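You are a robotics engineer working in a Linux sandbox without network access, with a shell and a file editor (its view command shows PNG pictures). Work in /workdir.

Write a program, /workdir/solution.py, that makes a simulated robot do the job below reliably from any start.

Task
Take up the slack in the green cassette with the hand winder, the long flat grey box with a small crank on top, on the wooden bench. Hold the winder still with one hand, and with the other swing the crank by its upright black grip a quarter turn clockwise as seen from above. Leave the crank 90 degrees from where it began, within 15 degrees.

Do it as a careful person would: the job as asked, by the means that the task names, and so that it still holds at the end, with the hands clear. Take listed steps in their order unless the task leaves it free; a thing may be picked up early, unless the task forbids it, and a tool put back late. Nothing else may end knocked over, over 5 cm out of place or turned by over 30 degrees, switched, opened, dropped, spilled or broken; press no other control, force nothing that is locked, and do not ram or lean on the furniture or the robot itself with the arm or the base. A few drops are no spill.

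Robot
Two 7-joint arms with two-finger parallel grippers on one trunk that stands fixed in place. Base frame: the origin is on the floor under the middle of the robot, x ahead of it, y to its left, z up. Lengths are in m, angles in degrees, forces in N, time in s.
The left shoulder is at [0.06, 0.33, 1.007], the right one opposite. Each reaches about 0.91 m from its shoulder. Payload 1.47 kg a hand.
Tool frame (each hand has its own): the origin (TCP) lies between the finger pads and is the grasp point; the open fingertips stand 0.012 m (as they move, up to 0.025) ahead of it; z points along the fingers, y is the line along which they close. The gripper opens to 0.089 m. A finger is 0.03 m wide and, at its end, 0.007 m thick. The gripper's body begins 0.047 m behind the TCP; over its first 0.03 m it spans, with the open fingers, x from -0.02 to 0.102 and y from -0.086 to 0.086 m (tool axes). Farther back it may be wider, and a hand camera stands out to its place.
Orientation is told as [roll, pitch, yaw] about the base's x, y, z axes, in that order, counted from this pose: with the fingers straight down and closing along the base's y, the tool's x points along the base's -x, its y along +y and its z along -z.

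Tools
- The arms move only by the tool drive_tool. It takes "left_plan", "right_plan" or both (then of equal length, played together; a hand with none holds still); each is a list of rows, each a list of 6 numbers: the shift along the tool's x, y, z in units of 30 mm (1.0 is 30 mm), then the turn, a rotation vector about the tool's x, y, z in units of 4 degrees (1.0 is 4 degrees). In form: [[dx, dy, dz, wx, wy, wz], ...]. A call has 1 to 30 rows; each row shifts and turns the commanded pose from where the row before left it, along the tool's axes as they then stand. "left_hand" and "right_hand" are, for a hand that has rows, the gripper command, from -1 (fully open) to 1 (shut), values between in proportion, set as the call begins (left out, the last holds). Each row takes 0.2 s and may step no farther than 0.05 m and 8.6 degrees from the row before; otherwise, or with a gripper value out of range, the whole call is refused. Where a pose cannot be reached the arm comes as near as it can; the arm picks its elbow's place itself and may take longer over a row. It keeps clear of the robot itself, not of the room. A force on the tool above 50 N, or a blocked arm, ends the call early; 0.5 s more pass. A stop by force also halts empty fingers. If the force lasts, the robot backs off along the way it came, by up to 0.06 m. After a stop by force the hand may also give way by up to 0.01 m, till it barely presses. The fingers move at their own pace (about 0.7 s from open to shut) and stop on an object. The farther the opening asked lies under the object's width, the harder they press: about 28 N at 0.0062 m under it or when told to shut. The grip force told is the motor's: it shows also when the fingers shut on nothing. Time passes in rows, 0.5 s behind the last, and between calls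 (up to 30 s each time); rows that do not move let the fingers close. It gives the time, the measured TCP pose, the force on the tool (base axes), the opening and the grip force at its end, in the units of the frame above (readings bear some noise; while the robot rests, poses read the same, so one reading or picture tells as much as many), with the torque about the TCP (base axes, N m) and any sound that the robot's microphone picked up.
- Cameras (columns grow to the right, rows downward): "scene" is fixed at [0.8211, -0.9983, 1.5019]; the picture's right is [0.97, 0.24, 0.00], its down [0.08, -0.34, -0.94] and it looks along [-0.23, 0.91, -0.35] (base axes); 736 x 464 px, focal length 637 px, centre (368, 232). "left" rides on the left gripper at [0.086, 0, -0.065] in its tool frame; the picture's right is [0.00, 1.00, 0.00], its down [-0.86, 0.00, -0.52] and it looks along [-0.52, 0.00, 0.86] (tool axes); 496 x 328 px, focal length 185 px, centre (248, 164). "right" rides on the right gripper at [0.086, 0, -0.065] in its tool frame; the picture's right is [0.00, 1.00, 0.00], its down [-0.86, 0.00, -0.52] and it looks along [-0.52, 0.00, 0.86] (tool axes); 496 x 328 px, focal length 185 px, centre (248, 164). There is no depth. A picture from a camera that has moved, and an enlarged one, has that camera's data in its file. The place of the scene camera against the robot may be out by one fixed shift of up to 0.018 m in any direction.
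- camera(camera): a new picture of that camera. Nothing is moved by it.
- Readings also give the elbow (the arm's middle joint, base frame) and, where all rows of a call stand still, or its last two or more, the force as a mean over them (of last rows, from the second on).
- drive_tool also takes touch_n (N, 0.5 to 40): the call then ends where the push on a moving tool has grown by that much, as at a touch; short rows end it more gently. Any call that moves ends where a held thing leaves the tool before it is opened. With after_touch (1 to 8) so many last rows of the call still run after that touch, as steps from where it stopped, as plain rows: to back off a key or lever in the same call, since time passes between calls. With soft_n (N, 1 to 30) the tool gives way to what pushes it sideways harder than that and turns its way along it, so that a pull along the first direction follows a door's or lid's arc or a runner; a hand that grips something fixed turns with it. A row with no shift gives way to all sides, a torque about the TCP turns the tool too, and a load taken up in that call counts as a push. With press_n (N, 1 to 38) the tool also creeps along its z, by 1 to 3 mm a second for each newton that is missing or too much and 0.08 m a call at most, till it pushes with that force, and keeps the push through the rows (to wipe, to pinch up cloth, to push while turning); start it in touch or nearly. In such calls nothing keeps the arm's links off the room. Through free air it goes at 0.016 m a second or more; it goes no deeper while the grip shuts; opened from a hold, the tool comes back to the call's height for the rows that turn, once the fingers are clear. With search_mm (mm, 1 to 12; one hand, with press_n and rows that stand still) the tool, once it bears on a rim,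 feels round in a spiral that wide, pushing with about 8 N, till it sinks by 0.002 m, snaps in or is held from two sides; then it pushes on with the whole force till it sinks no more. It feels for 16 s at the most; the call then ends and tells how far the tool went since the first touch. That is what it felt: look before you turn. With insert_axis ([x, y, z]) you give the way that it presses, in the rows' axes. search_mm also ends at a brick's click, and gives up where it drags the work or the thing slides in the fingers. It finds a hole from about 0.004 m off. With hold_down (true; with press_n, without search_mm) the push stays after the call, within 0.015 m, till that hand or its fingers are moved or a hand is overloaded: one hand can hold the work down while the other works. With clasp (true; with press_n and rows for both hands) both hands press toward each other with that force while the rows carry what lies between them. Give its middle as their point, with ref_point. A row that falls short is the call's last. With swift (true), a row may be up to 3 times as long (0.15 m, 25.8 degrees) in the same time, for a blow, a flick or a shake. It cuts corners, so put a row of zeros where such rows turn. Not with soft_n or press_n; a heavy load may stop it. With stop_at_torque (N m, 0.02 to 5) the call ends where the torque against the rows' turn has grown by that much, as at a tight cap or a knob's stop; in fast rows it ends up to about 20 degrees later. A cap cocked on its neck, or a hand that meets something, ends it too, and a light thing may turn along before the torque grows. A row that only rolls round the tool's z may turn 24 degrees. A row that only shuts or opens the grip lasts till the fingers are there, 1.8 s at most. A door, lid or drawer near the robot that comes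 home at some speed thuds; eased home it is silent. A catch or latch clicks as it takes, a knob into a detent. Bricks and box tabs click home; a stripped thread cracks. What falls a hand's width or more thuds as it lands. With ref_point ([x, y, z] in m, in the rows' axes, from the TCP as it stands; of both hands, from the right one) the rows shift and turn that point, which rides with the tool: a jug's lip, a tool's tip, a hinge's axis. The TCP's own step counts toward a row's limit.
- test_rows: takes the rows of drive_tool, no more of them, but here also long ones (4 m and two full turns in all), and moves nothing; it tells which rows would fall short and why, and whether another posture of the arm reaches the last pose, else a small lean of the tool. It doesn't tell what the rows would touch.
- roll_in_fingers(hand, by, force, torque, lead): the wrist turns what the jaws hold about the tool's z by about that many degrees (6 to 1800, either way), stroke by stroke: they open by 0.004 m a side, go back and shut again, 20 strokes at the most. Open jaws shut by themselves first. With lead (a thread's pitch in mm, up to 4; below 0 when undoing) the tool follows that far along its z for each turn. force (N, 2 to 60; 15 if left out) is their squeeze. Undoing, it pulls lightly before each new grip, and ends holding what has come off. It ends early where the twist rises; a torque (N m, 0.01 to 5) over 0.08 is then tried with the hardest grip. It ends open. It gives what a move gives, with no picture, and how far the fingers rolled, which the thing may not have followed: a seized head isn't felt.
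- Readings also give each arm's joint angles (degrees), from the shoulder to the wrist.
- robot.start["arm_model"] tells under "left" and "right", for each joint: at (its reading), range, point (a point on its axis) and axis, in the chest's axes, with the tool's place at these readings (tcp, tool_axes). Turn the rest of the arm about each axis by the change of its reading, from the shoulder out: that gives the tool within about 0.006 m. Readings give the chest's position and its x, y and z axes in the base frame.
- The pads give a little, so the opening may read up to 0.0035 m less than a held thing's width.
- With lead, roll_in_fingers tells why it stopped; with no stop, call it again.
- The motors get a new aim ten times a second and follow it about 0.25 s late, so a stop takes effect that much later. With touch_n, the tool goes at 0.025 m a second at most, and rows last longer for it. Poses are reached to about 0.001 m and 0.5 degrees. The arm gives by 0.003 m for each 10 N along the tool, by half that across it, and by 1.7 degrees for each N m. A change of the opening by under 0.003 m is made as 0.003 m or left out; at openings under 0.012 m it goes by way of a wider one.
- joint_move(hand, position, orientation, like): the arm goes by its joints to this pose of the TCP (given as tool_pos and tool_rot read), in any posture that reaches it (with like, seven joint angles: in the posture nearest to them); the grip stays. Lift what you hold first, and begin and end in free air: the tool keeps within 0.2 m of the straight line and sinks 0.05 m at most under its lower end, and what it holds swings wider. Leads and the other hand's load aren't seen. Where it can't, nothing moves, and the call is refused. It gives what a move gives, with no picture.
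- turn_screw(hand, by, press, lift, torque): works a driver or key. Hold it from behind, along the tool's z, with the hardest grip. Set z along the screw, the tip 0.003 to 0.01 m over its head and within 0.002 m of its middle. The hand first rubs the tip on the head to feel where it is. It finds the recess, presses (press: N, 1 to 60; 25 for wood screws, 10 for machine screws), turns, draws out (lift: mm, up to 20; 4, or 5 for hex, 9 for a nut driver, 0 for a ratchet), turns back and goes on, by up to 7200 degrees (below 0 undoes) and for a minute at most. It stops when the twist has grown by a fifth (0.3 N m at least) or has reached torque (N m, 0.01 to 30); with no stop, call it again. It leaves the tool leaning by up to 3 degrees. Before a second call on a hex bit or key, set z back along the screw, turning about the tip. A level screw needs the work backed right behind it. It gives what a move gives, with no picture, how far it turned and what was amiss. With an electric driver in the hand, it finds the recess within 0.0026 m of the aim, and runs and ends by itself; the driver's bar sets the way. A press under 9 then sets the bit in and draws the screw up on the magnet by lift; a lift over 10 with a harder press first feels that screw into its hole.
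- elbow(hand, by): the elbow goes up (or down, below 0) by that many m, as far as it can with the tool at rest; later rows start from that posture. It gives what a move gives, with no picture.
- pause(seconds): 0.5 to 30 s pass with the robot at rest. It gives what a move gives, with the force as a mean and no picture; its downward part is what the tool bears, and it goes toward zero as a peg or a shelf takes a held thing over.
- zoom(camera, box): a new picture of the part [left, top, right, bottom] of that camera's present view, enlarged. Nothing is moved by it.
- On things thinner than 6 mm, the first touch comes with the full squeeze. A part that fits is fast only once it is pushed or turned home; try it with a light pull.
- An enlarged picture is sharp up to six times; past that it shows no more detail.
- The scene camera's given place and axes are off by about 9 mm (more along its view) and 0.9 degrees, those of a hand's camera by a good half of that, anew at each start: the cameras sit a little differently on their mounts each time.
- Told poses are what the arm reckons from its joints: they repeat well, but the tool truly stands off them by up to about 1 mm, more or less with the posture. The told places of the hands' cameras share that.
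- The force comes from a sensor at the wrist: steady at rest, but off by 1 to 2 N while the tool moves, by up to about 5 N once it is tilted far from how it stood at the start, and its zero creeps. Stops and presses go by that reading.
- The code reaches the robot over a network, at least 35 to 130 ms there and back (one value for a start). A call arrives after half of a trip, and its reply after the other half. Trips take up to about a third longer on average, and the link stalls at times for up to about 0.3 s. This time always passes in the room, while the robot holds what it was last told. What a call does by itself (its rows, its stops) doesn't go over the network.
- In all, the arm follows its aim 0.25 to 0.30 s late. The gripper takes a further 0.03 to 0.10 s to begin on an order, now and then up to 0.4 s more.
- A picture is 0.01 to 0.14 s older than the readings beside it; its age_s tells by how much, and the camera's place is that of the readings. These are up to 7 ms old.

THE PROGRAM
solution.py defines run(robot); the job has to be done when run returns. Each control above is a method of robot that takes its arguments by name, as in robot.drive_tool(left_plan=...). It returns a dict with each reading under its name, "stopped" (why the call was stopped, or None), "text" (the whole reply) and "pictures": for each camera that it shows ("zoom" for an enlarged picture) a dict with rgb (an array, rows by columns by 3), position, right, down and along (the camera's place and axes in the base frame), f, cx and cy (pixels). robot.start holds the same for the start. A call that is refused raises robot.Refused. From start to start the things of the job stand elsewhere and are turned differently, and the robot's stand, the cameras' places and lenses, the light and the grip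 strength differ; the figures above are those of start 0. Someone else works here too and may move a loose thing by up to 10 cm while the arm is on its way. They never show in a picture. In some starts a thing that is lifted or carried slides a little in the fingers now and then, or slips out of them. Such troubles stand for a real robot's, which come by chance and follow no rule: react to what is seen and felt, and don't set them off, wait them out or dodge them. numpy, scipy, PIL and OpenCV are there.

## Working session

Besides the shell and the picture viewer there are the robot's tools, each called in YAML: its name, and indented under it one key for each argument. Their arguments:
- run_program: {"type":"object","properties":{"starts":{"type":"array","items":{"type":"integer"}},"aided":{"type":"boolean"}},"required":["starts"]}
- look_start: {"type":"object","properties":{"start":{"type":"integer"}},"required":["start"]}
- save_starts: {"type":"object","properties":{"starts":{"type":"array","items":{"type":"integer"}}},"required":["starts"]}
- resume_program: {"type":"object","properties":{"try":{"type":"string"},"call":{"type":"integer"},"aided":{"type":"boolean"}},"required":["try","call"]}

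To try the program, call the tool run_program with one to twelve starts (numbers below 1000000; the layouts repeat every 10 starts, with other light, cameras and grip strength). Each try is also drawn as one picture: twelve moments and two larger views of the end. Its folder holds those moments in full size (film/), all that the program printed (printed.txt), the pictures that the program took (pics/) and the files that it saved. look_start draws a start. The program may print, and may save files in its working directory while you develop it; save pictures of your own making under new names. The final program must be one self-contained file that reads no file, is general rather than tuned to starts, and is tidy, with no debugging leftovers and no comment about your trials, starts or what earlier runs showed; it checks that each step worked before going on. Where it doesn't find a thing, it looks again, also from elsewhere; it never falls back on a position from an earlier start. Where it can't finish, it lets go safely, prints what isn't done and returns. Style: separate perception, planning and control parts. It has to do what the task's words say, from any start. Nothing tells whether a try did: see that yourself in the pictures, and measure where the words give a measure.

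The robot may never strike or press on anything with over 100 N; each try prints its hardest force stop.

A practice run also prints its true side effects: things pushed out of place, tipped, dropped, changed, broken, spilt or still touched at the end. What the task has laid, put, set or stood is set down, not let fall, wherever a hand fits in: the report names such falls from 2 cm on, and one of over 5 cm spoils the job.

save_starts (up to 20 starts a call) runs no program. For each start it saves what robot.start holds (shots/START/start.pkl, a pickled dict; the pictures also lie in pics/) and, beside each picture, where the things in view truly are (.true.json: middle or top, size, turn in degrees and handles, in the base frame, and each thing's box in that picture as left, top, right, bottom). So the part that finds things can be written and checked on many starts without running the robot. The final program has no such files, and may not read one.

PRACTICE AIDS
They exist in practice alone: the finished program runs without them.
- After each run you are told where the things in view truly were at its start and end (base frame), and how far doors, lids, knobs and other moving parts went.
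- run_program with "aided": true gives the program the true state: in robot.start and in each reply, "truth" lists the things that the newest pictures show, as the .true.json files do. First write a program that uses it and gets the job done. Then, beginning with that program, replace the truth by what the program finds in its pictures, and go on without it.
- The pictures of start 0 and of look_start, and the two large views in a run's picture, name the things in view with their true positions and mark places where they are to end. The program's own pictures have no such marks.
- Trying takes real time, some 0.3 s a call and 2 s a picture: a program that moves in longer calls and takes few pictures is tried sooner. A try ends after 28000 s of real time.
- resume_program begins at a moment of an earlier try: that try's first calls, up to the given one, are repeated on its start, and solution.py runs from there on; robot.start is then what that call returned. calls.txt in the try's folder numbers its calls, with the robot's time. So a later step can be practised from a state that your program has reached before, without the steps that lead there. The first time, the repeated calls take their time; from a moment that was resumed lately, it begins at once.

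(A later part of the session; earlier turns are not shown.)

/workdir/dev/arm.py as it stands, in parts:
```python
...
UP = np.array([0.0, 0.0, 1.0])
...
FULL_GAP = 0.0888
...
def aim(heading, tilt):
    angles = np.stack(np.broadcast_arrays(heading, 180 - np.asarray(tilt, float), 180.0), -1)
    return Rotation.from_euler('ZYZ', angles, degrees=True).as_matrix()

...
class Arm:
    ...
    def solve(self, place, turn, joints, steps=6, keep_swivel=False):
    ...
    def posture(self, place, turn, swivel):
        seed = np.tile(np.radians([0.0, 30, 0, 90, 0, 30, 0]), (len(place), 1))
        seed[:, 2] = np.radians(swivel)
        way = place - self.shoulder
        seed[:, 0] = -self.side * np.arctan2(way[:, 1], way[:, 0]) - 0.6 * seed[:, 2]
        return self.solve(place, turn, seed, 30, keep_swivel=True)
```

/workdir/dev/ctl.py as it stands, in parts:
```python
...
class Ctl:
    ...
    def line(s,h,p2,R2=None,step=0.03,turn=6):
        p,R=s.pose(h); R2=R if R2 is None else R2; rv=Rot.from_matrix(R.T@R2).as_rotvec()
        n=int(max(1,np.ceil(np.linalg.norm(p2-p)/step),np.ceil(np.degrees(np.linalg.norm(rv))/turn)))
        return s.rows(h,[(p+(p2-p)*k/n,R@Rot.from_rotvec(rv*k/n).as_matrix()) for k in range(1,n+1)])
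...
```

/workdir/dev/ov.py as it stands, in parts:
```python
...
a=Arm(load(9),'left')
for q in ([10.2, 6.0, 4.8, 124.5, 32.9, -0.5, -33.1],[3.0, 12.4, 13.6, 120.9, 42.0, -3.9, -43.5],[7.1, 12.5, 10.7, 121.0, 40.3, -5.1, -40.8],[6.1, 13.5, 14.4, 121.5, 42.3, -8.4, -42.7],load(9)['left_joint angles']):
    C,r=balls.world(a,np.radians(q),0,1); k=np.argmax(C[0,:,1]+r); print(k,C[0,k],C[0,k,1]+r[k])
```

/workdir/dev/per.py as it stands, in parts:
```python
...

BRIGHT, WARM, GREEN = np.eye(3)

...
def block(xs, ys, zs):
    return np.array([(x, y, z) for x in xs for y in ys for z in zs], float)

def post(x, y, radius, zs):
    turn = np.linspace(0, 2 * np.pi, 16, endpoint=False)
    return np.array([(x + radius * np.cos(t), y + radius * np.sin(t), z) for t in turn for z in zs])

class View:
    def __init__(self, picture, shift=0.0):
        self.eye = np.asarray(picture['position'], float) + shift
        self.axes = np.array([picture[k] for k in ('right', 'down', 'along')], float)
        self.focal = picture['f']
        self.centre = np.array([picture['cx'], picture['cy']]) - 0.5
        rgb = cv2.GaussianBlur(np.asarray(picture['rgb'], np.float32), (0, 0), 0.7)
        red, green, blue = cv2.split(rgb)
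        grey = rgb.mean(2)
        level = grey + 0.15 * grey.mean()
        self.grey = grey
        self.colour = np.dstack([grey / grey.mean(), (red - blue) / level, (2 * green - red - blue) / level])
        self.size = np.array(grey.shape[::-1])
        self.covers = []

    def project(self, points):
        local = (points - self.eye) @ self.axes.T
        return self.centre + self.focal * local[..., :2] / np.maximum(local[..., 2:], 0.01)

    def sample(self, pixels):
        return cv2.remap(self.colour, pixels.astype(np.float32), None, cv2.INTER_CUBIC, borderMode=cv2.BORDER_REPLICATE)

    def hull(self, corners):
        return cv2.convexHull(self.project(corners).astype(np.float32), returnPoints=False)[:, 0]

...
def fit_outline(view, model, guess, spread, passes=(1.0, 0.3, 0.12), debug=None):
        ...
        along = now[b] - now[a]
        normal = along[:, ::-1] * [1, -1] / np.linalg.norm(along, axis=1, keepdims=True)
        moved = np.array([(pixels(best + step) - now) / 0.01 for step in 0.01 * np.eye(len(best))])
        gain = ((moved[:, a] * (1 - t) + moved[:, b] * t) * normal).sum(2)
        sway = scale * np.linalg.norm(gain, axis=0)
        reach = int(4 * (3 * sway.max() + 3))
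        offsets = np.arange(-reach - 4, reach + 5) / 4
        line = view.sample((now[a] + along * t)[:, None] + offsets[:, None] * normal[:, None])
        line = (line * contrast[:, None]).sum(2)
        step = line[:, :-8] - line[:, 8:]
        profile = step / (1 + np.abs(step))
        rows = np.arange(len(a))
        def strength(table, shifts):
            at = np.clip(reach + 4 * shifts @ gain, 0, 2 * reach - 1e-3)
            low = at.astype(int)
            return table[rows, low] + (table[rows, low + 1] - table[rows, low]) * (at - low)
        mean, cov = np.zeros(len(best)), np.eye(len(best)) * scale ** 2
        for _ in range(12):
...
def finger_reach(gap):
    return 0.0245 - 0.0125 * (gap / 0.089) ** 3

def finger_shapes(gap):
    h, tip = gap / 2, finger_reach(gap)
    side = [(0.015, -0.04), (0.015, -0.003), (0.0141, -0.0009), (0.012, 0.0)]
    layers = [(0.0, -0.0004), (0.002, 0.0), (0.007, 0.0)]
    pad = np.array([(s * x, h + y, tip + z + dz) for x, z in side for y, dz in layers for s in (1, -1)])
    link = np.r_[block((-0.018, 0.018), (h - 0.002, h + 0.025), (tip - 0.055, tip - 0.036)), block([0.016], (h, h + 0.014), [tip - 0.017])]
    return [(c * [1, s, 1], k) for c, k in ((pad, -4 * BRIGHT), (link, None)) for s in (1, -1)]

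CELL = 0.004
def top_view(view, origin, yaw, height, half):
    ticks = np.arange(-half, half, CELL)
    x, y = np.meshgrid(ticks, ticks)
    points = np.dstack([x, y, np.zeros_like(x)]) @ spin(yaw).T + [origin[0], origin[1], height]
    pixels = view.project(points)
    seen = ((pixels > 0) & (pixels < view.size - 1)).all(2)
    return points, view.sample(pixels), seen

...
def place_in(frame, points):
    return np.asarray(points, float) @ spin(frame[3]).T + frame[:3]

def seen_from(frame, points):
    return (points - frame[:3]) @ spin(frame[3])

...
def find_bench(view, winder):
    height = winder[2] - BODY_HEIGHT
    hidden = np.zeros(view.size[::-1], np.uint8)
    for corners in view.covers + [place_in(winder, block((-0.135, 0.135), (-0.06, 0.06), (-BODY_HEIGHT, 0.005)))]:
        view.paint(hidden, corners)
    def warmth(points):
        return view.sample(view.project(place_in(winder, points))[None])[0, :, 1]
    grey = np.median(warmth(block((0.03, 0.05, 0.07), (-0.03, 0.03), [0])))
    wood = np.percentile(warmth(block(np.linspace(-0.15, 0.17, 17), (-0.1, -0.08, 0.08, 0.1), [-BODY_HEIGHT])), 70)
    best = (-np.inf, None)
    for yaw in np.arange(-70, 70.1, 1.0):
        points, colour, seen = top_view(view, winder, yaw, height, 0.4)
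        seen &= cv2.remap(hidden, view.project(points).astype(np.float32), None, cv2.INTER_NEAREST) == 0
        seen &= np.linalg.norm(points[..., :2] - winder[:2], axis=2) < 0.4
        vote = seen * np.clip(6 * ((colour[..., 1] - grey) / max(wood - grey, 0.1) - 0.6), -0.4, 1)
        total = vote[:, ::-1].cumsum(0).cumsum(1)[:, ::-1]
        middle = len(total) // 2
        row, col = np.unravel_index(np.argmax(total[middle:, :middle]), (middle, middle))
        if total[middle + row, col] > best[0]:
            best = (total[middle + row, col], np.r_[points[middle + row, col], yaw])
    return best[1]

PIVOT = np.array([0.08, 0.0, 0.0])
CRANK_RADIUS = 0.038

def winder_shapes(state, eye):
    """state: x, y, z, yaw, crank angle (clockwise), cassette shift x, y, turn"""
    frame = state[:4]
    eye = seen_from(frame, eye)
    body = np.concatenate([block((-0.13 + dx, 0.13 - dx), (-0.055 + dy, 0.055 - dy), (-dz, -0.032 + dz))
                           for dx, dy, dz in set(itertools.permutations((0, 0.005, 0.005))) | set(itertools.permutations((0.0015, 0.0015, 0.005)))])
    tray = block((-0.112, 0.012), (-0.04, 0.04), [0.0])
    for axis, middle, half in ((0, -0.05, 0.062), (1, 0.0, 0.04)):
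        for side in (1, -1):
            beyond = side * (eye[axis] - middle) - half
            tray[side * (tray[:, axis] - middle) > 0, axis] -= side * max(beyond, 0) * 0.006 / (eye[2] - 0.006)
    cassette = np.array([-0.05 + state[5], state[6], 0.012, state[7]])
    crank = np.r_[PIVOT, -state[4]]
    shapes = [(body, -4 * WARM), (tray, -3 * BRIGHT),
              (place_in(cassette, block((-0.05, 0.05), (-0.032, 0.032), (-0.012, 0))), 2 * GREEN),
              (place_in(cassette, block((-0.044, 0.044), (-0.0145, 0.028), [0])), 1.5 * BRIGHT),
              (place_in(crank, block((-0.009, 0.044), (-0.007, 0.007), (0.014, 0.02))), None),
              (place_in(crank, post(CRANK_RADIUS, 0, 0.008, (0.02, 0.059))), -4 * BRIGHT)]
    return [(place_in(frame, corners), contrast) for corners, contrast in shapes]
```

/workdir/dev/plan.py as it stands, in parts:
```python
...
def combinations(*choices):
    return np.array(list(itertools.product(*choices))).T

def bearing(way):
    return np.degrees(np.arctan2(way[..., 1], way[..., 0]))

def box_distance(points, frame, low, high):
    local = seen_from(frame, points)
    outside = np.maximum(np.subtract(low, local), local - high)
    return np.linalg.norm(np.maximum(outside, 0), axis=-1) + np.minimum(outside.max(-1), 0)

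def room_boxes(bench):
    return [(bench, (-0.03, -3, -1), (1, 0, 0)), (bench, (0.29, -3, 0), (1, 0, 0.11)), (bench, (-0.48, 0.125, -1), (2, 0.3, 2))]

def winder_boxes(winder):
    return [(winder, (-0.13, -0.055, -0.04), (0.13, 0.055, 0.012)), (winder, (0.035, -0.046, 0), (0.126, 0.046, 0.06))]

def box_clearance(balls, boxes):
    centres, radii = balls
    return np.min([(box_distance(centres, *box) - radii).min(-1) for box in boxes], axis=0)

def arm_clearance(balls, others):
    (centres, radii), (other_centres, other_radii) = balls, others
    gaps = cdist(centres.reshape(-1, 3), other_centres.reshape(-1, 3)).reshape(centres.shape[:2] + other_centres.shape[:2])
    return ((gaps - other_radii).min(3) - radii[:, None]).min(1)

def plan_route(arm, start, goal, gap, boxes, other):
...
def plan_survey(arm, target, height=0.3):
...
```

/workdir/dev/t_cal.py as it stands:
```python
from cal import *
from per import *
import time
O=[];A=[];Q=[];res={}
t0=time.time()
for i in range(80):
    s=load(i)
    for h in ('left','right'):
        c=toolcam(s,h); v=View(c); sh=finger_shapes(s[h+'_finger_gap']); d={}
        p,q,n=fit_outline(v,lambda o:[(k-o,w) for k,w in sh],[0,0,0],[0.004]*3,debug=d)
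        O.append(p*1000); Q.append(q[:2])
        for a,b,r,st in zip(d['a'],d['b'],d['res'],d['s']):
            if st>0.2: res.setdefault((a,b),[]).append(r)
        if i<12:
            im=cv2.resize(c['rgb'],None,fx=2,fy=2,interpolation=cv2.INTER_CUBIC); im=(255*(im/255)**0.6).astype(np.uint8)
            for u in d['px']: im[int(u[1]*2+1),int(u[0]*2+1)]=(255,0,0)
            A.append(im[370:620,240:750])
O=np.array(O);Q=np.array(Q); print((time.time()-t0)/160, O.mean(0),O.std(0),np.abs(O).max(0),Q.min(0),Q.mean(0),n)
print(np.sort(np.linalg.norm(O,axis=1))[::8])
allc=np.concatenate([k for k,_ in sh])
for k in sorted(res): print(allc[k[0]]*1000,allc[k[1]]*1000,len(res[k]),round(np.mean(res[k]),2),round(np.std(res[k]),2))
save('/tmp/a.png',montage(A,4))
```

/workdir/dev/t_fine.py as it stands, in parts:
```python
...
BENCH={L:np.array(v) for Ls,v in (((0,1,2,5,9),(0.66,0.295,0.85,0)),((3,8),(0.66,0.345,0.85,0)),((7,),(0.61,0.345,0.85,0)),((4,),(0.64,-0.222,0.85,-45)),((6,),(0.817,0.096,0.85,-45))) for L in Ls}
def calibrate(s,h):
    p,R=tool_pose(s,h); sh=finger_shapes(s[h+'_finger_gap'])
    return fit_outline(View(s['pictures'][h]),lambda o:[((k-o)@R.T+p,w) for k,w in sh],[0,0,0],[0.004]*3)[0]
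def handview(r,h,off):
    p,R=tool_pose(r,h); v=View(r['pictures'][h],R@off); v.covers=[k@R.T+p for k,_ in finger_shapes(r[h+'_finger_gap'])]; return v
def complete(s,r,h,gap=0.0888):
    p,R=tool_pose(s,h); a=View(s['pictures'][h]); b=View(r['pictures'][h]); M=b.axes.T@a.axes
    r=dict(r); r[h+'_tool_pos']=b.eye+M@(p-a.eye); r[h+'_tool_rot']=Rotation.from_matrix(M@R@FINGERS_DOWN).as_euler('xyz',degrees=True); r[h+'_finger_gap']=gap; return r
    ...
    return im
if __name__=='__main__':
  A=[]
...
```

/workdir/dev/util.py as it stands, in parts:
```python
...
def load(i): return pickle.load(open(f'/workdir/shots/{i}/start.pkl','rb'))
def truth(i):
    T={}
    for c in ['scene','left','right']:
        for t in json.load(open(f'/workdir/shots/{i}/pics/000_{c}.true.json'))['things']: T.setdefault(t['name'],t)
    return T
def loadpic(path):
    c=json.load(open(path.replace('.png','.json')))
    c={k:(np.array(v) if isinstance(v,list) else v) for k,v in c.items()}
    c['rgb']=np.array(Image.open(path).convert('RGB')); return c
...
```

View /tmp/a.png

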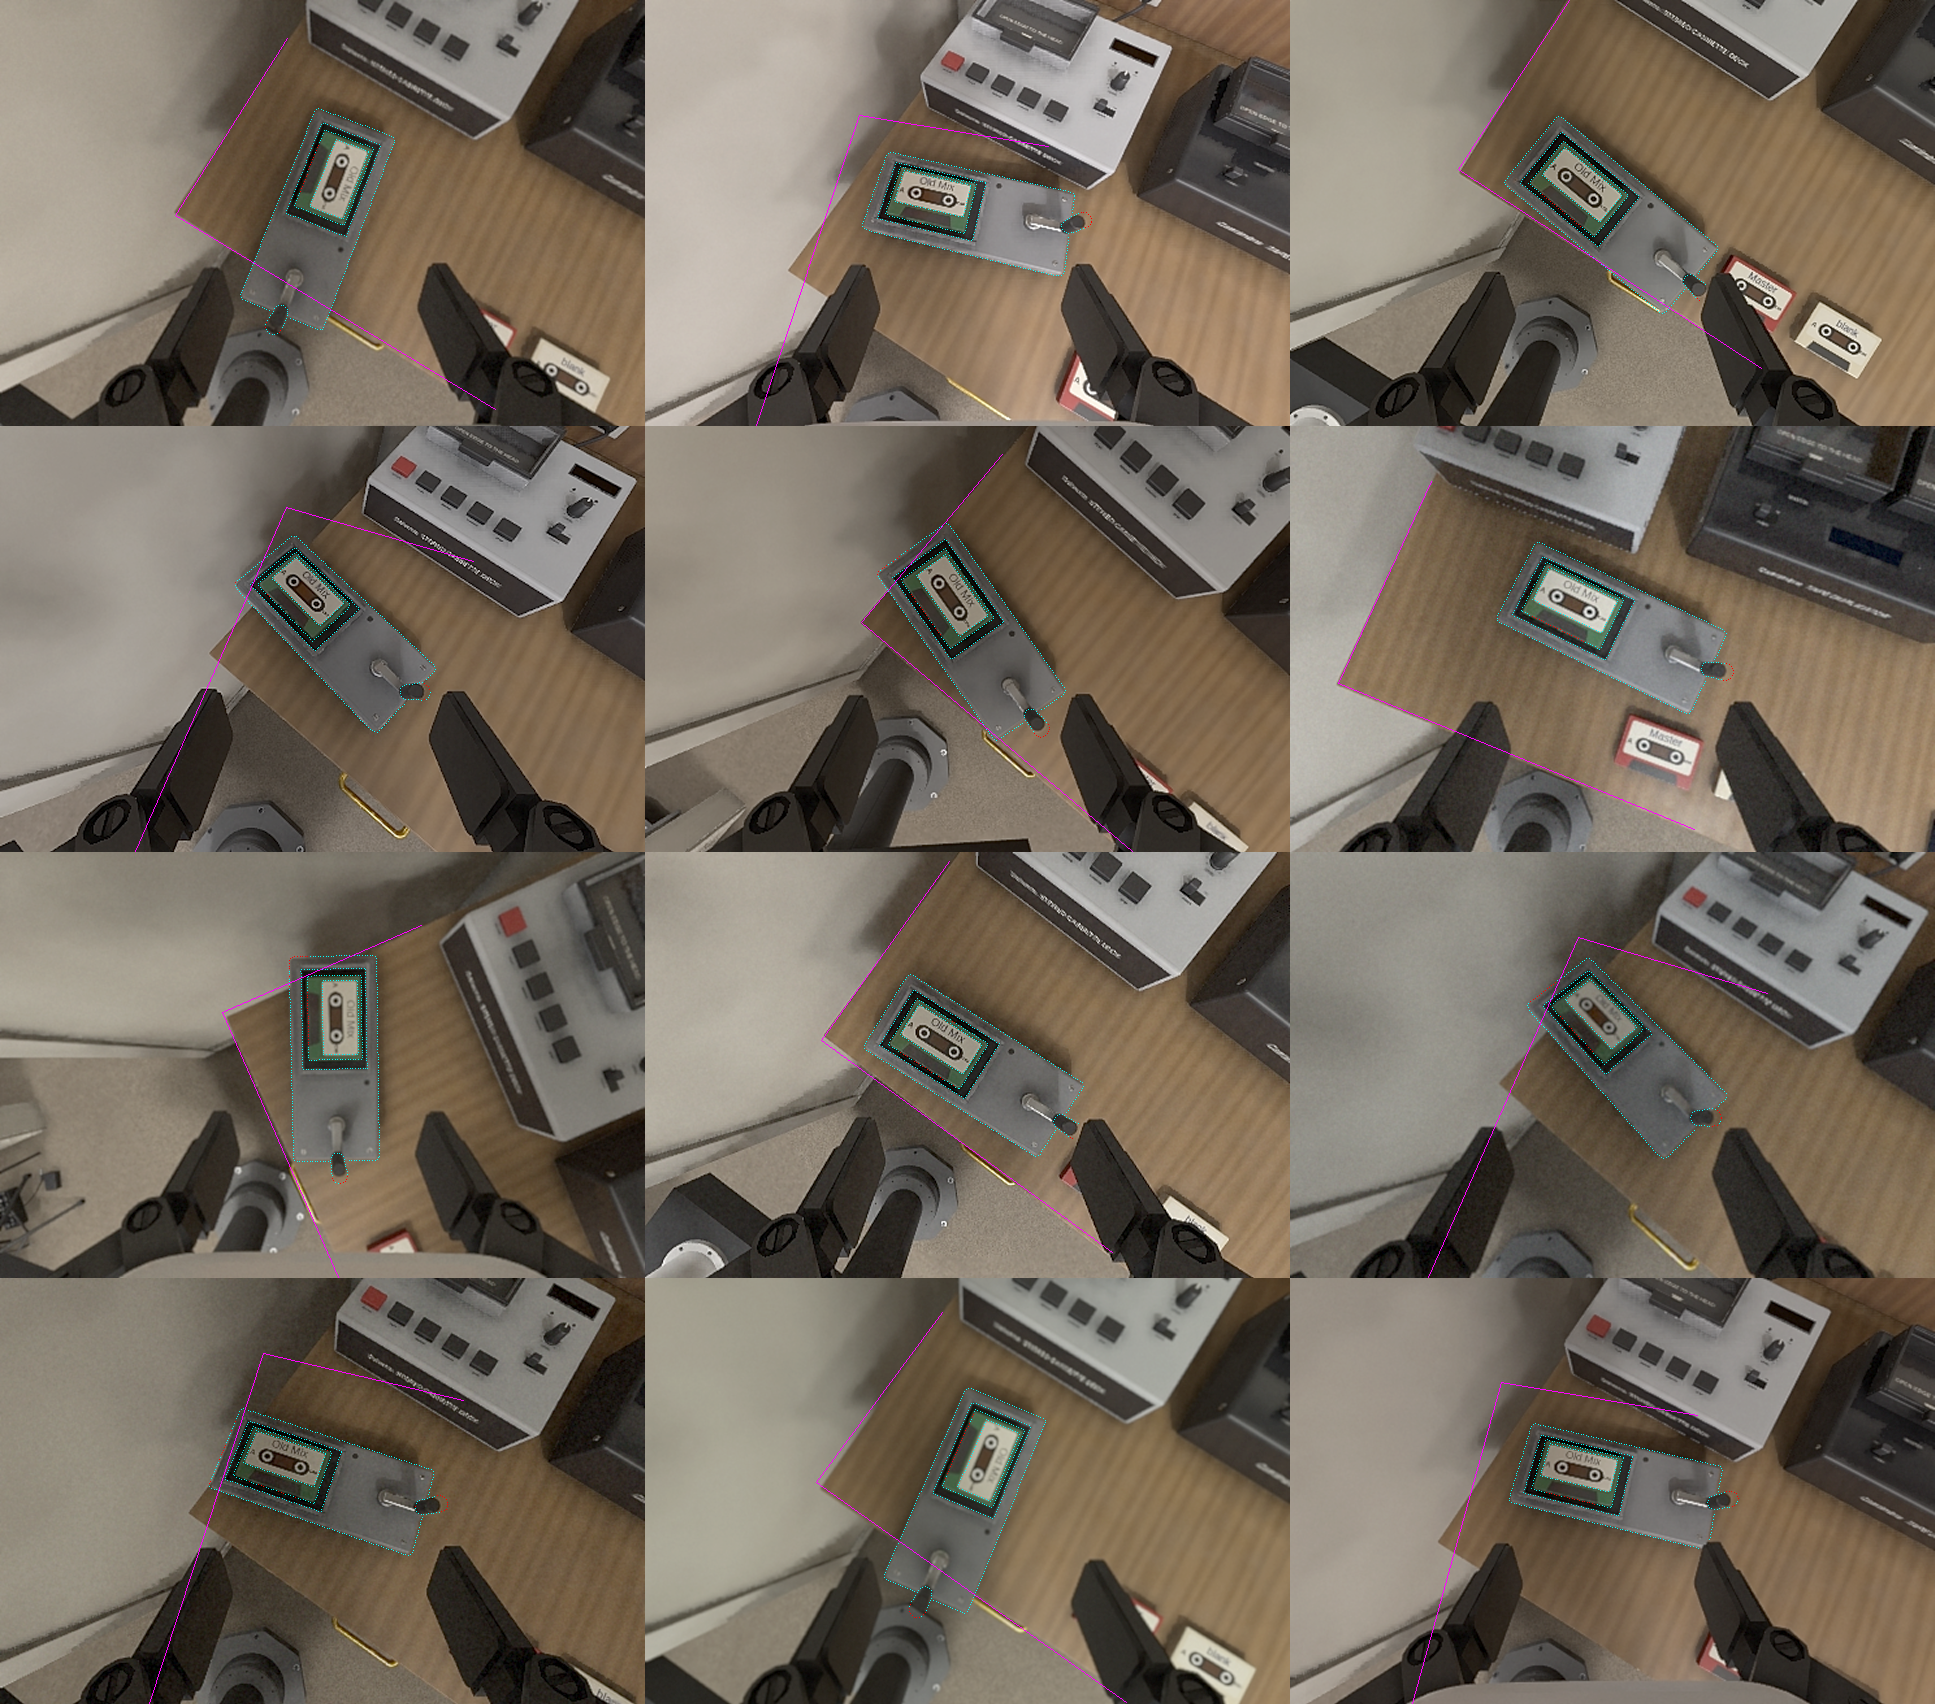

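```bash
cd /workdir/dev; python - <<'E'
s=open('per.py').read()
old=s[s.index("        vote = seen * np.clip"):s.index("        middle = len(total) // 2")]
new='''        vote = seen * np.clip(6 * ((colour[..., 1] - grey) / max(wood - grey, 0.1) - 0.6), -1, 1)
        wooden, other = (np.maximum(v, 0)[:, ::-1].cumsum(0).cumsum(1)[:, ::-1] for v in (vote, -vote))
        strip = int(0.27 / CELL)
        other[:, :-strip] -= other[:, strip:]
        total = wooden - wooden[-1, 0] - 0.5 * other
'''
s=s.replace(old,new)
open('per.py','w').write(s)
E
python t_fine.py | sed 's/.*bench//'
cat > t_dims.py <<'E'
from t_fine import *
import re
def views():
    for i in range(12):
        s,r=pickle.load(open(f'/workdir/runs/013_start{i}/survey.pkl','rb')); T=truth(i)['hand winder']
        r=complete(s,r,'right'); yield handview(r,'right',calibrate(s,'right')),np.r_[T['centre'][:2],0.885,T['yaw'],0]
    s=load(9)
    for n,g,w in (('005_left',0.0888,(0.787,0)),('007_left',0,(0.787,0)),('011_left',0,(0.789,0)),('012_right',0.0888,(0.789,0)),('014_right',0.035,(0.789,0)),('017_right',0.035,(0.789,0)),('023_right',0.031,(0.79,33)),('038_right',0.031,(0.79,92)),('041_right',0.031,(0.79,92))):
        h=n[4:]; r=complete(s,{'pictures':{h:loadpic(f'/workdir/runs/008_start9/pics/{n}.png')}},h,g)
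        yield handview(r,h,calibrate(s,h)),np.r_[w[0],0.171,0.885,-75,w[1]]
for v,w in views():
    st,q,n=fit_outline(v,lambda x:winder_shapes(x,v.eye),np.r_[w,0,0,0],[0.003,0.003,0.005,2,5,0.001,0.001,0.5])
    def m(x):
        S=winder_shapes(st,v.eye); return [(S[-2][0],None),(place_in(st[:4],place_in(np.r_[PIVOT,-st[4]-x[3]],post(x[0],0,x[1],(0.02,x[2])))),-4*BRIGHT)]
    g,qq,_=fit_outline(v,m,[0.038,0.008,0.056,0],[0.001,0.001,0.004,2])
    # each part's own scale and shift, in the winder's frame
    out=[]
    for k in range(4):
        def m(x):
            S=winder_shapes(st,v.eye); L=seen_from(st[:4],S[k][0]); L=L+np.c_[np.where(L[:,0]>L[:,0].mean(),x[0],-x[1]),np.where(L[:,1]>L[:,1].mean(),x[2],-x[3]),0*L[:,0]]
            return [(place_in(st[:4],L),S[k][1])]+[(c,None) for c,_ in S[k+1:]]
        out.append(fit_outline(v,m,[0]*4,[0.0015]*4,passes=(1,0.3))[0]*1000)
    e=st[:5]-w
    print(e*[1000,1000,1000,1,1],st[5:]*[1000,1000,1],'grip',g*[1000,1000,1000,1],*out)
E
python t_dims.py
```

```text
 [-15.9  -6.6   1.7   2. ] 0.3 1.0
 [-11.5   3.7   1.6   0. ] 0.2 1.1
 [-9.9 -5.2  2.5  1. ] 0.2 1.1
 [-4.3  1.3  2.5  0. ] 0.1 1.0
 [-0.   8.8  3.3  0. ] 0.1 0.9
 [-8.8 -4.4  1.8  0. ] 0.2 0.9
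 [-9.2  8.   3.   1. ] 0.2 1.0
 [-11.4  -4.6   0.9   1. ] 0.1 0.9
 [-9.  -2.1  3.2  0. ] 0.1 1.0
 [-13.   -0.8   5.    1. ] 0.2 1.0
 [-5.3  3.6  2.6 -1. ] 0.2 1.0
 [-12.7  -4.4   4.6   2. ] 0.2 1.2
[-3.  -0.9  1.7  1.3 -0.6] [0.2 0.3 0.1] grip [37.9  7.9 56.7  0. ] [-0.4 -0.6  0.   0. ] [ 0.  0.  0. -0.] [1.  0.8 1.6 1.9] [ 0.  -0.3 -0.8  0. ]
[-2.5  0.7  1.7  0.  -1.3] [ 0.4 -0.5  0.1] grip [37.1  7.6 51.1  0.8] [-0.8 -0.9 -0.   0.1] [0.4 0.4 0.9 0. ] [0.5 0.4 1.3 1.2] [ 0.1 -0.4 -0.4 -0.4]
[ 0.7 -2.   2.1 -0.1  0.3] [ 0.5 -0.3 -0.1] grip [37.8  7.9 55.8 -0.1] [-0.7 -0.4  0.  -0.4] [0.7 0.8 0.  0.4] [1.2 0.5 1.5 1.5] [ 0.  -0.1 -0.6 -0.5]
[ 1.7 -2.6  2.3 -0.6 -0.4] [ 0.6 -0.6  0. ] grip [37.2  7.5 51.9  0.9] [-0.4 -1.  -0.  -0. ] [0.5 1.4 0.9 0. ] [0.4 0.2 0.9 0.8] [ 0.  -0.4 -0.4 -0.4]
[-0.2  2.   3.  -0.2 -0.3] [ 0.7 -0.2  0.1] grip [37.   7.6 50.6  0.1] [-1.2 -0.6 -0.  -0. ] [0.4 0.4 0.  0. ] [1.2 0.8 1.5 1.5] [-0.1 -0.1 -0.7 -0.5]
[-3.7 -1.4  1.8 -0.4 -1.2] [ 0.4  0.8 -0. ] grip [37.1  7.4 51.4  0. ] [-0.7 -0.8  0.   0.4] [ 0.4  0.4 -0.1 -0. ] [0.8 0.7 1.1 2.9] [ 0.2 -0.4 -1.2  0.4]
[ 2.5  0.9  2.8 -0.3 -0.2] [ 0.3  0.2 -0. ] grip [37.4  7.5 52.2 -0. ] [-0.8 -0.4 -0.   0. ] [ 0.4  0.4 -0.3 -0.1] [1.6 0.8 1.5 2.3] [ 0.4 -0.4 -0.8  0.4]
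[ 0.9 -2.7  0.7 -0.2  0.6] [ 0.3 -0.4 -0. ] grip [37.4  7.7 53.8 -0.1] [-0.7 -0.8  0.4 -0. ] [0.4 0.5 0.  0.4] [0.8 0.4 1.5 1.6] [-0.3 -0.2 -0.8 -0.4]
[-2.9 -2.   2.9 -0.  -1.7] [0.7 0.1 0. ] grip [37.1  7.3 51.3  1.1] [-0.7 -1.  -0.4  0.4] [ 0.4  0.5  0.4 -0.4] [1.  0.6 1.3 1.7] [ 0.4 -0.4 -0.4  0.4]
[-1.9  1.7  4.6  0.7 -0.7] [ 1.  -0.7  0. ] grip [37.1  7.6 50.9  0.8] [-1.2 -0.4 -0.2 -0. ] [ 0.8  0.6  0.5 -0. ] [1.  0.4 1.2 1.3] [ 0.2 -0.4 -0.4 -0.5]
[-1.2 -0.1  2.3 -0.4 -0.3] [0.1 0.7 0. ] grip [37.5  7.7 53.3 -0.2] [-0.4 -0.4 -0.   0.4] [ 0.  -0.1 -0.1 -0.4] [1.6 0.8 1.5 3.1] [ 0.4 -0.2 -0.9  0.6]
[-1.6 -0.7  4.5 -0.  -1.1] [ 0.6 -0.1  0. ] grip [37.8  8.1 57.2 -0.2] [-1.2 -0.9 -0.   0.4] [ 0.3  0.4  0.4 -0.2] [0.8 0.4 1.3 1.9] [ 0.  -0.4 -0.8 -0.1]
[0.4 0.4 1.8 0.  0.1] [0.3 0.1 0.2] grip [37.6  7.7 57.2  0. ] [-1.5 -0.9  0.3  0.6] [ 0.9  0.5  0.3 -0.3] [0.8 0.8 1.1 2.3] [ 0.  -0.1 -1.1  0.3]
[ 0.2  0.3 -0.5  0.   0.6] [ 0.2 -0.9  0.1] grip [36.8  7.7 56.7  0.1] [-1.5 -1.3  0.2  0.2] [1.5 3.  0.6 1. ] [0.4 0.2 1.6 0.9] [ 0.   0.2 -0.4 -0.6]
[ 0.3  0.6 -0.4 -0.1  0.8] [ 0.6 -0.8 -0. ] grip [36.6  7.8 56.   0.1] [-1.2 -2.   0.2  0.2] [2.4 3.2 1.7 1.4] [ 0.2 -0.1  1.1  0.8] [ 0.   0.2 -0.7 -0.3]
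[-2.4 -0.6  3.6  0.7  0.1] [ 0.4  0.1 -0.2] grip [38.   7.4 53.1  1.2] [-0.8  1.5  0.  -0. ] [ 1.2 -0.1  0.7  0.4] [0.8 0.9 1.1 0.8] [ 0.4 -0.1 -0.8 -0. ]
[-1.4 -1.4  1.5  0.3  3.4] [-0.5 -0.6 -0.2] grip [37.7  7.2 56.2 -1.7] [-1.1 -1.5  0.3  0.2] [0.6 0.3 1.3 0.8] [0.3 1.3 1.2 1.2] [ 0.3  0.4 -0.9 -0.3]
[-1.1 -1.1  0.3  0.5  1.4] [-0.3 -0.7 -0.1] grip [37.4  7.5 54.9 -1.6] [-0.6 -0.3  0.3  0.4] [0.7 0.3 0.8 2. ] [-0.  -1.2  1.2  0.4] [ 0.2  1.1 -0.7 -0.4]
[-1.7 -0.7  0.5  0.7  2.6] [-0.6 -0.5 -0.1] grip [37.7  7.5 55.3 -1.9] [-0.6  0.   0.5  0.3] [ 0.7 -0.   2.4  1.6] [-0.9 -0.   1.1  0.3] [ 0.4 -0.  -0.6 -0.4]
[-1.1 -1.1  0.6  0.5 -0.4] [-0.7 -0.7 -0.4] grip [38.3  7.4 55.   1.6] [-1.2 -0.5  0.3  0.2] [0.4 1.3 2.5 0.3] [-0.4 -2.2  0.9  0.6] [ 0.6  0.2 -0.7 -0.6]
[-1.6 -0.3  3.   0.4  2. ] [ 0.8 -1.   0.2] grip [38.6  7.4 54.1 -0.7] [-1.3  0.6 -0.4  0. ] [ 0.9 -0.2  1.7  0.5] [0.1 0.1 1.2 0.5] [ 0.  -0.1 -0.9 -0.6]
```

```bash
cd /workdir/dev; python - <<'E'
s=open('per.py').read()
s=s.replace("BRIGHT, WARM, GREEN = np.eye(3)","BRIGHT, WARM, GREEN = TONES = np.array([[1 / 3, 1 / 3, 1 / 3], [1, 0, -1], [-1, 2, -1]])")
old=s[s.index("        red, green, blue = cv2.split(rgb)"):s.index("        self.covers = []")]
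s=s.replace(old,"        self.rgb = rgb / rgb.mean()\n        self.size = np.array(rgb.shape[1::-1])\n")
s=s.replace("cv2.remap(self.colour, pixels","cv2.remap(self.rgb, pixels")
s=s.replace("    def hull(self, corners):","""    def tones(self, pixels):
        tones = self.sample(pixels) @ TONES.T
        tones[..., 1:] /= np.abs(tones[..., :1]) + 0.15
        return tones

    def hull(self, corners):""")
s=s.replace("        line = (line * contrast[:, None]).sum(2)\n","        line = (line * contrast[:, None]).sum(2) / (0.3 + line.mean((1, 2)))[:, None]\n")
s=s.replace("return points, view.sample(pixels), seen","return points, view.tones(pixels), seen")
s=s.replace("return view.sample(view.project(place_in(winder","return view.tones(view.project(place_in(winder")
s=s.replace("h, tip = gap / 2, finger_reach(gap)\n    side","h, tip = gap / 2 + 0.0004, finger_reach(gap)\n    side")
s=s.replace("(-0.0145, 0.028), [0]","(-0.0142, 0.0273), [0]").replace("post(CRANK_RADIUS, 0, 0.008, (0.02, 0.059))","post(CRANK_RADIUS, 0, 0.0077, (0.02, 0.055))")
open('per.py','w').write(s)
E
python t_cal.py | head -1; python t_dims.py
```

```text
0.04633103907108307 [-0.36  0.17 -0.19] [3.59 3.31 4.83] [11.34 10.94 13.12] [0.14 0.06] [0.6  0.52] [53 53  0  0]
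[-2.8 -0.9  1.1  1.3 -0.3] [0.2 0.  0. ] grip [38.   7.8 57.5  0. ] [-0.1 -0.4 -0.  -0.1] [0.  0.4 0.  0. ] [-0.2 -0.3  0.4  0.2] [ 0.  -0.  -0.   0.1]
[-1.7  1.4 -0.5 -0.   0.8] [ 0.5 -0.4  0. ] grip [37.5  7.5 52.8  0. ] [-0.  -0.4 -0.2  0. ] [0.6 0.8 0.9 0.4] [-0.  -0.3  0.   0.4] [0.4 0.  0.  0. ]
[ 0.8 -1.7  1.2 -0.1 -0.2] [ 0.5 -0.  -0. ] grip [37.6  7.7 53.4  0. ] [-0.3 -0.4 -0.2 -0.4] [0.8 1.1 0.4 0.4] [-0.  -0.4  0.   0.4] [ 0.3  0.  -0.  -0. ]
[ 2.5 -1.9  1.  -0.5  2.3] [ 0.6 -0.5 -0. ] grip [37.6  7.5 53.9 -0.1] [ 0.3 -0.5  0.  -0. ] [0.8 1.5 1.2 0.4] [-0.4 -0.6 -0.1  0. ] [ 0.2 -0.  -0.  -0. ]
[ 0.2  2.1  1.5 -0.2 -0.2] [ 0.5 -0.2  0. ] grip [37.4  7.6 52.2  0. ] [-0.4 -0.4 -0.  -0. ] [0.8 0.8 0.4 0.4] [ 0.  -0.4  0.   0.7] [ 0.1  0.   0.  -0. ]
[-3.4 -0.9  0.6 -0.3 -0.6] [ 0.5 -0.2 -0. ] grip [37.5  7.5 52.6 -0.1] [-0.  -0.4 -0.   0.3] [0.4 0.8 0.1 0. ] [-0.2 -0.4  0.4  0.8] [ 0.3  0.   0.1 -0. ]
[ 2.7  0.5  0.5 -0.2 -0.1] [ 0.5 -0.2  0. ] grip [37.6  7.5 53.1 -0. ] [-0.4 -0.4  0.  -0. ] [0.4 0.8 0.  0. ] [ 0.3 -0.   0.4  0.8] [0.4 0.1 0.2 0.4]
[ 0.9 -2.3 -0.3 -0.2  0.2] [ 0.3 -0.2 -0. ] grip [37.6  7.6 54.2  0.1] [ 0.  -0.4  0.  -0.2] [0.8 0.8 0.4 0.6] [-0.3 -0.4  0.   0.6] [ 0. -0. -0. -0.]
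[-1.8 -1.1  0.2 -0.   1.4] [ 0.6 -0.2  0. ] grip [37.6  7.4 54.  -0.1] [ 0.1 -0.6 -0.   0.1] [0.8 1.  0.6 0. ] [-0.  -0.1  0.4  0.5] [ 0.4 -0.   0.3  0.4]
[-1.3  2.3  2.2  0.7  1.2] [ 0.8 -0.5  0. ] grip [37.6  7.5 53.2 -0. ] [-0.3 -0.4 -0.   0.1] [0.8 1.3 0.9 0.4] [-0.  -0.3  0.   0.4] [0.4 0.  0.  0. ]
[-0.8  0.1  0.9 -0.3 -0.4] [ 0.3  0.  -0. ] grip [37.7  7.6 54.2 -0. ] [-0. -0. -0.  0.] [ 0.4  0.2  0.  -0. ] [ 0.1 -0.   0.6  0.7] [0.4 0.2 0.1 0.4]
[-1.1  0.1  2.5 -0.  -0.1] [ 0.6 -0.3  0. ] grip [37.4  7.4 52.1  0.1] [-0.4 -0.4 -0.   0.4] [0.7 0.9 0.6 0.2] [ 0.  -0.3  0.4  0.8] [ 0.4 -0.   0.   0. ]
[0.9 0.4 1.4 0.  0.6] [ 0.3 -0.7  0. ] grip [37.3  7.5 49.4  0.1] [-0.9 -0.5  0.3  0.3] [ 0.9  0.8  0.6 -0. ] [-0.2 -0.3  0.3  0.8] [0.3 0.1 0.3 0.1]
[ 0.4  0.3 -0.2 -0.   0.6] [ 0.1 -0.7  0.1] grip [37.   7.6 57.2  0.1] [-0.9 -0.4  0.2  0. ] [1.7 3.3 0.9 1.2] [-0.4 -0.6 -0.1  0.2] [0.4 0.4 0.2 0.2]
[ 0.6  0.4  0.  -0.1  0.8] [ 0.3 -0.7  0. ] grip [36.7  7.8 56.   0.2] [-0.8 -0.4  0.2  0. ] [2.4 3.7 1.8 1.4] [-0.6 -0.7 -0.2  0.2] [0.3 0.3 0.2 0. ]
[-1.8 -0.1  2.9  0.5  2.3] [-0.2 -0.4 -0.1] grip [38.1  7.4 54.2 -0. ] [-1.2  0.4 -0.  -0.4] [0.5 0.1 1.4 1. ] [-0.4 -0.1 -0.4 -0.2] [ 0.3  0.3 -0.   0. ]
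[-1.6 -1.   2.   0.5  1.7] [-0.3 -0.5 -0. ] grip [38.   7.3 54.5 -0.3] [-0.8  0.5 -0.   0.1] [0.9 0.3 1.4 1. ] [-0.8 -0.4 -0.3  0.3] [ 0.5  0.4 -0.  -0.2]
[-1.3 -0.7  0.9  0.6 -0.1] [-0.5 -0.5  0. ] grip [37.9  7.5 55.2  0.1] [-0.6  1.2  0.   0.3] [0.9 0.3 1.  1.7] [-0.9 -0.3 -0.4 -0.2] [0.7 0.9 0.  0. ]
[-1.8 -0.4  0.7  0.7  0.4] [-0.9 -0.5 -0. ] grip [37.9  7.5 55.4  0. ] [-0.6  0.   0.3  0.2] [ 0.6 -0.   2.6  1.9] [-1.   0.  -0.2  0.2] [ 0.6 -0.   0.2 -0. ]
[-1.3 -0.8  0.9  0.4  0.7] [-0.7 -0.5 -0.2] grip [38.1  7.5 55.4  0. ] [-0.9  1.2  0.3 -0.2] [0.6 1.5 2.8 0.4] [-0.7 -0.8 -0.4  0. ] [ 0.6  0.5  0.  -0.1]
[-1.6  0.1  1.9  0.2  0.2] [-0.  -0.6  0.2] grip [38.3  7.5 54.6  0.1] [-0.9  0.3  0.  -0.3] [ 0.6 -0.1  2.4  0.5] [-0.6 -0.6 -0.3 -0.3] [ 0.3  0.3 -0.1 -0. ]
```

```bash
cd /workdir/dev; python - <<'E'
s=open('per.py').read()
old=s[s.index("    tray = block((-0.112"):s.index("    cassette = np.array([-0.05 + state[5]")]
s=s.replace(old,"    tray = block((-0.112, 0.012), (-0.04, 0.04), [0.006])\n").replace("    eye = seen_from(frame, eye)\n","").replace("def winder_shapes(state, eye):","def winder_shapes(state):")
s=s.replace("(-0.13 + dx, 0.13 - dx)","(-0.1296 + dx, 0.1296 - dx)").replace("0.0077, (0.02, 0.055)","0.0075, (0.02, 0.055)")
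open('per.py','w').write(s)
E
sed -i 's/winder_shapes(\([a-z]*\),v.eye)/winder_shapes(\1)/g' t_fine.py t_dims.py; python t_dims.py | cut -c1-45 | tail -14
cat >> plan.py <<'E'

RIM_TOP, RIM_MIDDLE = 0.006, 0.0425
ARM_TOP = 0.02
OPEN_GAP = 0.035
STROKES, STROKE = 3, 30.0
HEEL = np.array([-0.015, 0.0, finger_reach(0.0)])

def shortfall(value, wanted):
    return np.maximum(0, 1 - value / wanted) ** 2

def forward(heading):
    return np.stack([np.cos(np.radians(heading)), np.sin(np.radians(heading)), np.zeros_like(heading)], -1)

def hold_pose(state, hold):
    x, y, heading, tilt = hold
    turn = aim(state[3] + heading, tilt)
    spot = np.stack([x, y, np.full_like(x, RIM_TOP)], -1) - 0.002 * forward(heading)
    return place_in(state, spot) - turn @ HEEL, turn

def hover_pose(pose):
    place, turn = pose
    return place + 0.065 * UP - 0.03 * turn[..., 2], turn

def grip_pose(state, grip, angle, swing):
    """tool pose that holds the grip at this crank angle, `swing` degrees clockwise of the middle heading"""
    heading, tilt = grip
    turn = aim(state[3] + heading - swing, tilt)
    lowest = finger_reach(0.016) * np.cos(np.radians(tilt)) + 0.015 * np.sin(np.radians(tilt))
    spot = place_in(state, PIVOT + CRANK_RADIUS * forward(-np.float64(angle)))
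    return spot - 0.005 * forward(state[3] + heading - swing) + np.multiply.outer(ARM_TOP + 0.005 + lowest, UP), turn

def backed_off(pose, back, up):
    place, turn = pose
    return place - back * turn[..., 2] + up * UP, turn

def follow(arm, joints, poses):
    """postures along a chain of poses, as drive_tool would take them"""
    chain, reached = [], True
    for pose in poses:
        joints, ok = arm.solve(*pose, joints)
        chain.append(joints)
        reached &= ok
    return np.stack(chain, 1), reached

def strain(arm, chain):
    """cost of postures near full stretch or with the wrist straight"""
    bend = np.degrees(chain[..., 3]).min(1) - 34
    wrist = np.degrees(chain[..., 5]).min(1)
    return 2 * shortfall(bend, 20) + 2 * shortfall(np.maximum(wrist, 0), 15) + 10 * (wrist < 4)

def hold_options(arm, state, bench):
    rim = [(x, y) for x in (-0.09, -0.07, -0.05, -0.03, -0.01) for y in (RIM_MIDDLE, -RIM_MIDDLE)] + [(-0.1145, y) for y in (-0.02, 0, 0.02)]
    which, veer, tilt, swivel = combinations(range(len(rim)), (-30, -15, 0, 15, 30), (25, 35, 42, 50, 58), (-60, -45, -30, -15, 0, 20))
    x, y = np.array(rim)[which].T
    spot = place_in(state, np.c_[x, y, 0 * x])
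    hold = np.array([x, y, bearing(spot - arm.shoulder) + veer - state[3], tilt])
    place, turn = hold_pose(state, hold)
    tip = block(np.linspace(-0.015, 0.015, 11), (-0.007, 0.007), HEEL[2] - np.linspace(0, 0.012, 5))
    free = box_distance(place[:, None] + tip @ turn.transpose(0, 2, 1), state, *CASSETTE_BOX).min(1)
    inside = (seen_from(bench, spot) * [1, -1, 0])[:, :2].min(1)
    joints, reached = arm.posture(place, turn, swivel)
    lifted, reached_too = follow(arm, joints, [hover_pose((place, turn))])
    chain = np.concatenate([lifted, joints[:, None]], 1)
    room = np.minimum(*[box_clearance(arm.balls(chain[:, k], gap), room_boxes(bench)) for k, gap in enumerate((FULL_GAP, 0.0))])
    cost = (strain(arm, chain) + 3 * shortfall(free, 0.006) + 3 * shortfall(inside, 0.045) + 8 * shortfall(room, 0.04)
            + (tilt / 50) ** 2 - 2 * x + 0.1 * (veer / 30) ** 2 + 0.1 * (swivel / 45) ** 2)
    cost[~(reached & reached_too & (free > 0.002) & (inside > 0.01) & (room > 0.005))] = np.inf
    order = np.argsort(cost)[:min(250, np.isfinite(cost).sum())]
    return hold[:, order], chain[order], cost[order]

CASSETTE_BOX = ((-0.1, -0.032, 0), (0, 0.032, 0.012))

def grip_options(arm, state, bench, angles):
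    veer, tilt, swivel = combinations((-24, -12, 0, 12, 24), (30, 40, 48, 55, 62, 67), (-15, 5, 25, 45))
    grip = np.array([bearing(place_in(state, PIVOT) - arm.shoulder) + veer - state[3], tilt])
    poses = [grip_pose(state, grip, angle + swing + STROKE / 2, swing) for angle in angles for swing in (-STROKE / 2, 0, STROKE / 2)]
    middle, reached = arm.posture(*poses[1], swivel)
    before, reached_before = follow(arm, middle, [poses[0], backed_off(poses[0], 0.04, 0.0), backed_off(poses[0], 0.06, 0.06)])
    after, reached_after = follow(arm, middle, poses[2:] + [backed_off(poses[-1], 0.06, 0.06)])
    chain = np.concatenate([before[:, ::-1], after], 1)
    balls = arm.balls(chain.reshape(-1, 7), OPEN_GAP)
    room = box_clearance(balls, room_boxes(bench)).reshape(len(chain), -1).min(1)
    cost = strain(arm, chain) + 8 * shortfall(room, 0.03) + ((tilt - 40) / 30) ** 2 + 0.1 * (veer / 24) ** 2 + 0.1 * (swivel / 45) ** 2
    cost[~(reached & reached_before & reached_after & (room > 0.005))] = np.inf
    order = np.argsort(cost)[:min(40, np.isfinite(cost).sum())]
    return grip[:, order], chain[order], cost[order]

def plan_job(arms, state, bench, angles):
    best = None
    for holder, cranker in (('left', 'right'), ('right', 'left')):
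        holds, hold_chain, hold_cost = hold_options(arms[holder], state, bench)
        grips, grip_chain, grip_cost = grip_options(arms[cranker], state, bench, angles)
        if not len(hold_cost):
            continue
        hovering, holding = arms[holder].balls(hold_chain[:, 0], FULL_GAP), arms[holder].balls(hold_chain[:, 1], 0.0)
        for grip, chain, cost in zip(grips.T, grip_chain, grip_cost):
            apart = np.minimum(arm_clearance(holding, arms[cranker].balls(chain, OPEN_GAP)).min(1),
                               arm_clearance(hovering, arms[cranker].balls(chain[:1], FULL_GAP)).min(1) + 0.01)
            total = np.where(apart > 0.012, cost + hold_cost + 8 * shortfall(apart, 0.05), np.inf)
            k = np.argmin(total)
            if total[k] < (best['cost'] if best else np.inf):
                best = dict(cost=total[k], holder=holder, cranker=cranker, hold=holds[:, k], grip=grip, apart=apart[k],
                            joints={holder: hold_chain[k, 0], cranker: chain[0]}, chains=(hold_chain[k], chain))
    return best
E
cat > t_plan.py <<'E'
from t_fine import *
from plan import *
np.set_printoptions(precision=2,suppress=True,linewidth=200)
def report(tag,s,w,b):
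    A={h:Arm(s,h) for h in ('left','right')}; q={h:np.radians(s[h+'_joint angles']) for h in A}
    t0=time.time(); J=plan_job(A,w,b,[0,30,60]); t1=time.time()
    if J is None: print(tag,'NONE'); return
    hc,gc=J['chains']; boxes=room_boxes(b)+winder_boxes(w)
    sv=plan_survey(A['right'],w[:3])
    r1,c1,_=plan_route(A['right'],sv,J['joints']['right'],FULL_GAP,boxes,A['left'].balls(q['left'][None],FULL_GAP))
    r2,c2,c0=plan_route(A['left'],q['left'],J['joints']['left'],FULL_GAP,boxes,A['right'].balls(J['joints']['right'][None],FULL_GAP))
    room=box_clearance(A[J['holder']].balls(hc,0.0),room_boxes(b)[2:]).min()
    wrap=lambda a:(a+180)%360-180
    print(tag,J['holder'][0],'%.1f'%J['cost'],'hold %.3f %.3f h%.0f t%.0f'%(*J['hold'][:2],wrap(J['hold'][2]+w[3]),J['hold'][3]),np.degrees(hc[1]).round().astype(int)[[2,3,5]],'grip h%.0f t%.0f'%(wrap(J['grip'][0]+w[3]),J['grip'][1]),'q4 %.0f q6 %.0f'%tuple(np.degrees(gc[:,[3,5]].min(0))),'apart %.3f wall %.3f routes %.3f %.3f (%.3f) t %.1f %.1f'%(J['apart'],room,c1,c2,c0,t1-t0,time.time()-t1))
if __name__=='__main__':
  for i in range(10):
    T=truth(i)['hand winder']; report(i,load(i),np.r_[T['centre'][:2],0.885,T['yaw']],BENCH[i%10])
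E
python t_plan.py
```

```text
[ 1.  -2.5 -1.4 -0.2  0.2] [ 0.  -0.2 -0. ] g
[-1.8 -1.4 -1.4  0.1  1. ] [ 0.   0.2 -0. ] g
[-1.3  2.   0.9  0.8  1.1] [ 0.3 -0.  -0. ] g
[-1.1 -0.1 -0.2 -0.3 -0.6] [-0. -0.  0.] grip
[-1.1  0.   0.3  0.   0.1] [0.4 0.1 0. ] grip
[0.7 0.3 0.7 0.2 0.6] [ 0.2 -0.2  0. ] grip [
[ 0.1  0.6 -0.5  0.2  0.9] [ 0.4 -0.2 -0.1] g
[ 0.4  0.5 -0.1 -0.   0.9] [ 0.4 -0.5 -0.1] g
[-2.3 -0.2  3.   0.8  2.5] [-0.1  0.1 -0.1] g
[-2.  -1.1  2.3  0.8  1.7] [-0.1 -0.  -0.1] g
[-1.7 -0.8  1.4  0.8  0.2] [-0.1  0.  -0.1] g
[-1.8 -0.5  0.7  0.7  0.6] [-1.  -0.5 -0.1] g
[-1.5 -0.8  1.4  0.5  0.7] [-0.3 -0.5 -0.2] g
[-1.9  0.1  2.1  0.4  0.4] [ 0.2 -0.1  0. ] g
0 l 4.3 hold -0.115 -0.020 h-42 t42 [-30  56  47] grip h47 t48 q4 85 q6 12 apart 0.021 wall 0.041 routes 0.057 -0.007 (-0.010) t 2.4 1.1
1 l 1.7 hold -0.115 0.020 h8 t25 [-30  60  48] grip h13 t55 q4 42 q6 13 apart 0.060 wall 0.046 routes 0.066 0.004 (-0.001) t 2.1 1.0
2 l 0.6 hold -0.115 0.020 h-11 t25 [-30  89  36] grip h28 t40 q4 98 q6 16 apart 0.079 wall 0.050 routes 0.084 -0.016 (-0.012) t 3.1 1.1
3 l 0.6 hold -0.050 0.043 h-4 t25 [-15  63  45] grip h46 t48 q4 53 q6 16 apart 0.050 wall 0.051 routes 0.080 0.035 (0.029) t 2.4 1.0
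4 l 1.3 hold -0.070 -0.043 h-62 t50 [-15  56  24] grip h-9 t30 q4 141 q6 15 apart 0.050 wall 0.050 routes 0.091 0.052 (0.114) t 2.5 0.0
5 l 0.7 hold -0.115 -0.020 h-16 t35 [-15  61  33] grip h17 t40 q4 68 q6 18 apart 0.073 wall 0.059 routes 0.086 0.002 (-0.003) t 2.1 0.8
6 l 1.6 hold -0.050 -0.043 h-53 t50 [ 0 52 34] grip h44 t40 q4 94 q6 14 apart 0.046 wall 0.092 routes 0.085 0.051 (0.259) t 3.7 0.2
7 l 0.5 hold -0.070 0.043 h7 t25 [ 0 96 33] grip h44 t40 q4 84 q6 14 apart 0.062 wall 0.039 routes 0.086 -0.018 (-0.024) t 3.7 0.9
8 l 0.7 hold -0.050 0.043 h-3 t25 [-15  58  47] grip h46 t48 q4 52 q6 13 apart 0.048 wall 0.048 routes 0.081 0.029 (0.017) t 2.2 0.9
9 l 0.9 hold -0.070 0.043 h9 t25 [-30  69  44] grip h30 t48 q4 55 q6 15 apart 0.043 wall 0.047 routes 0.066 -0.011 (-0.007) t 2.8 0.8
```

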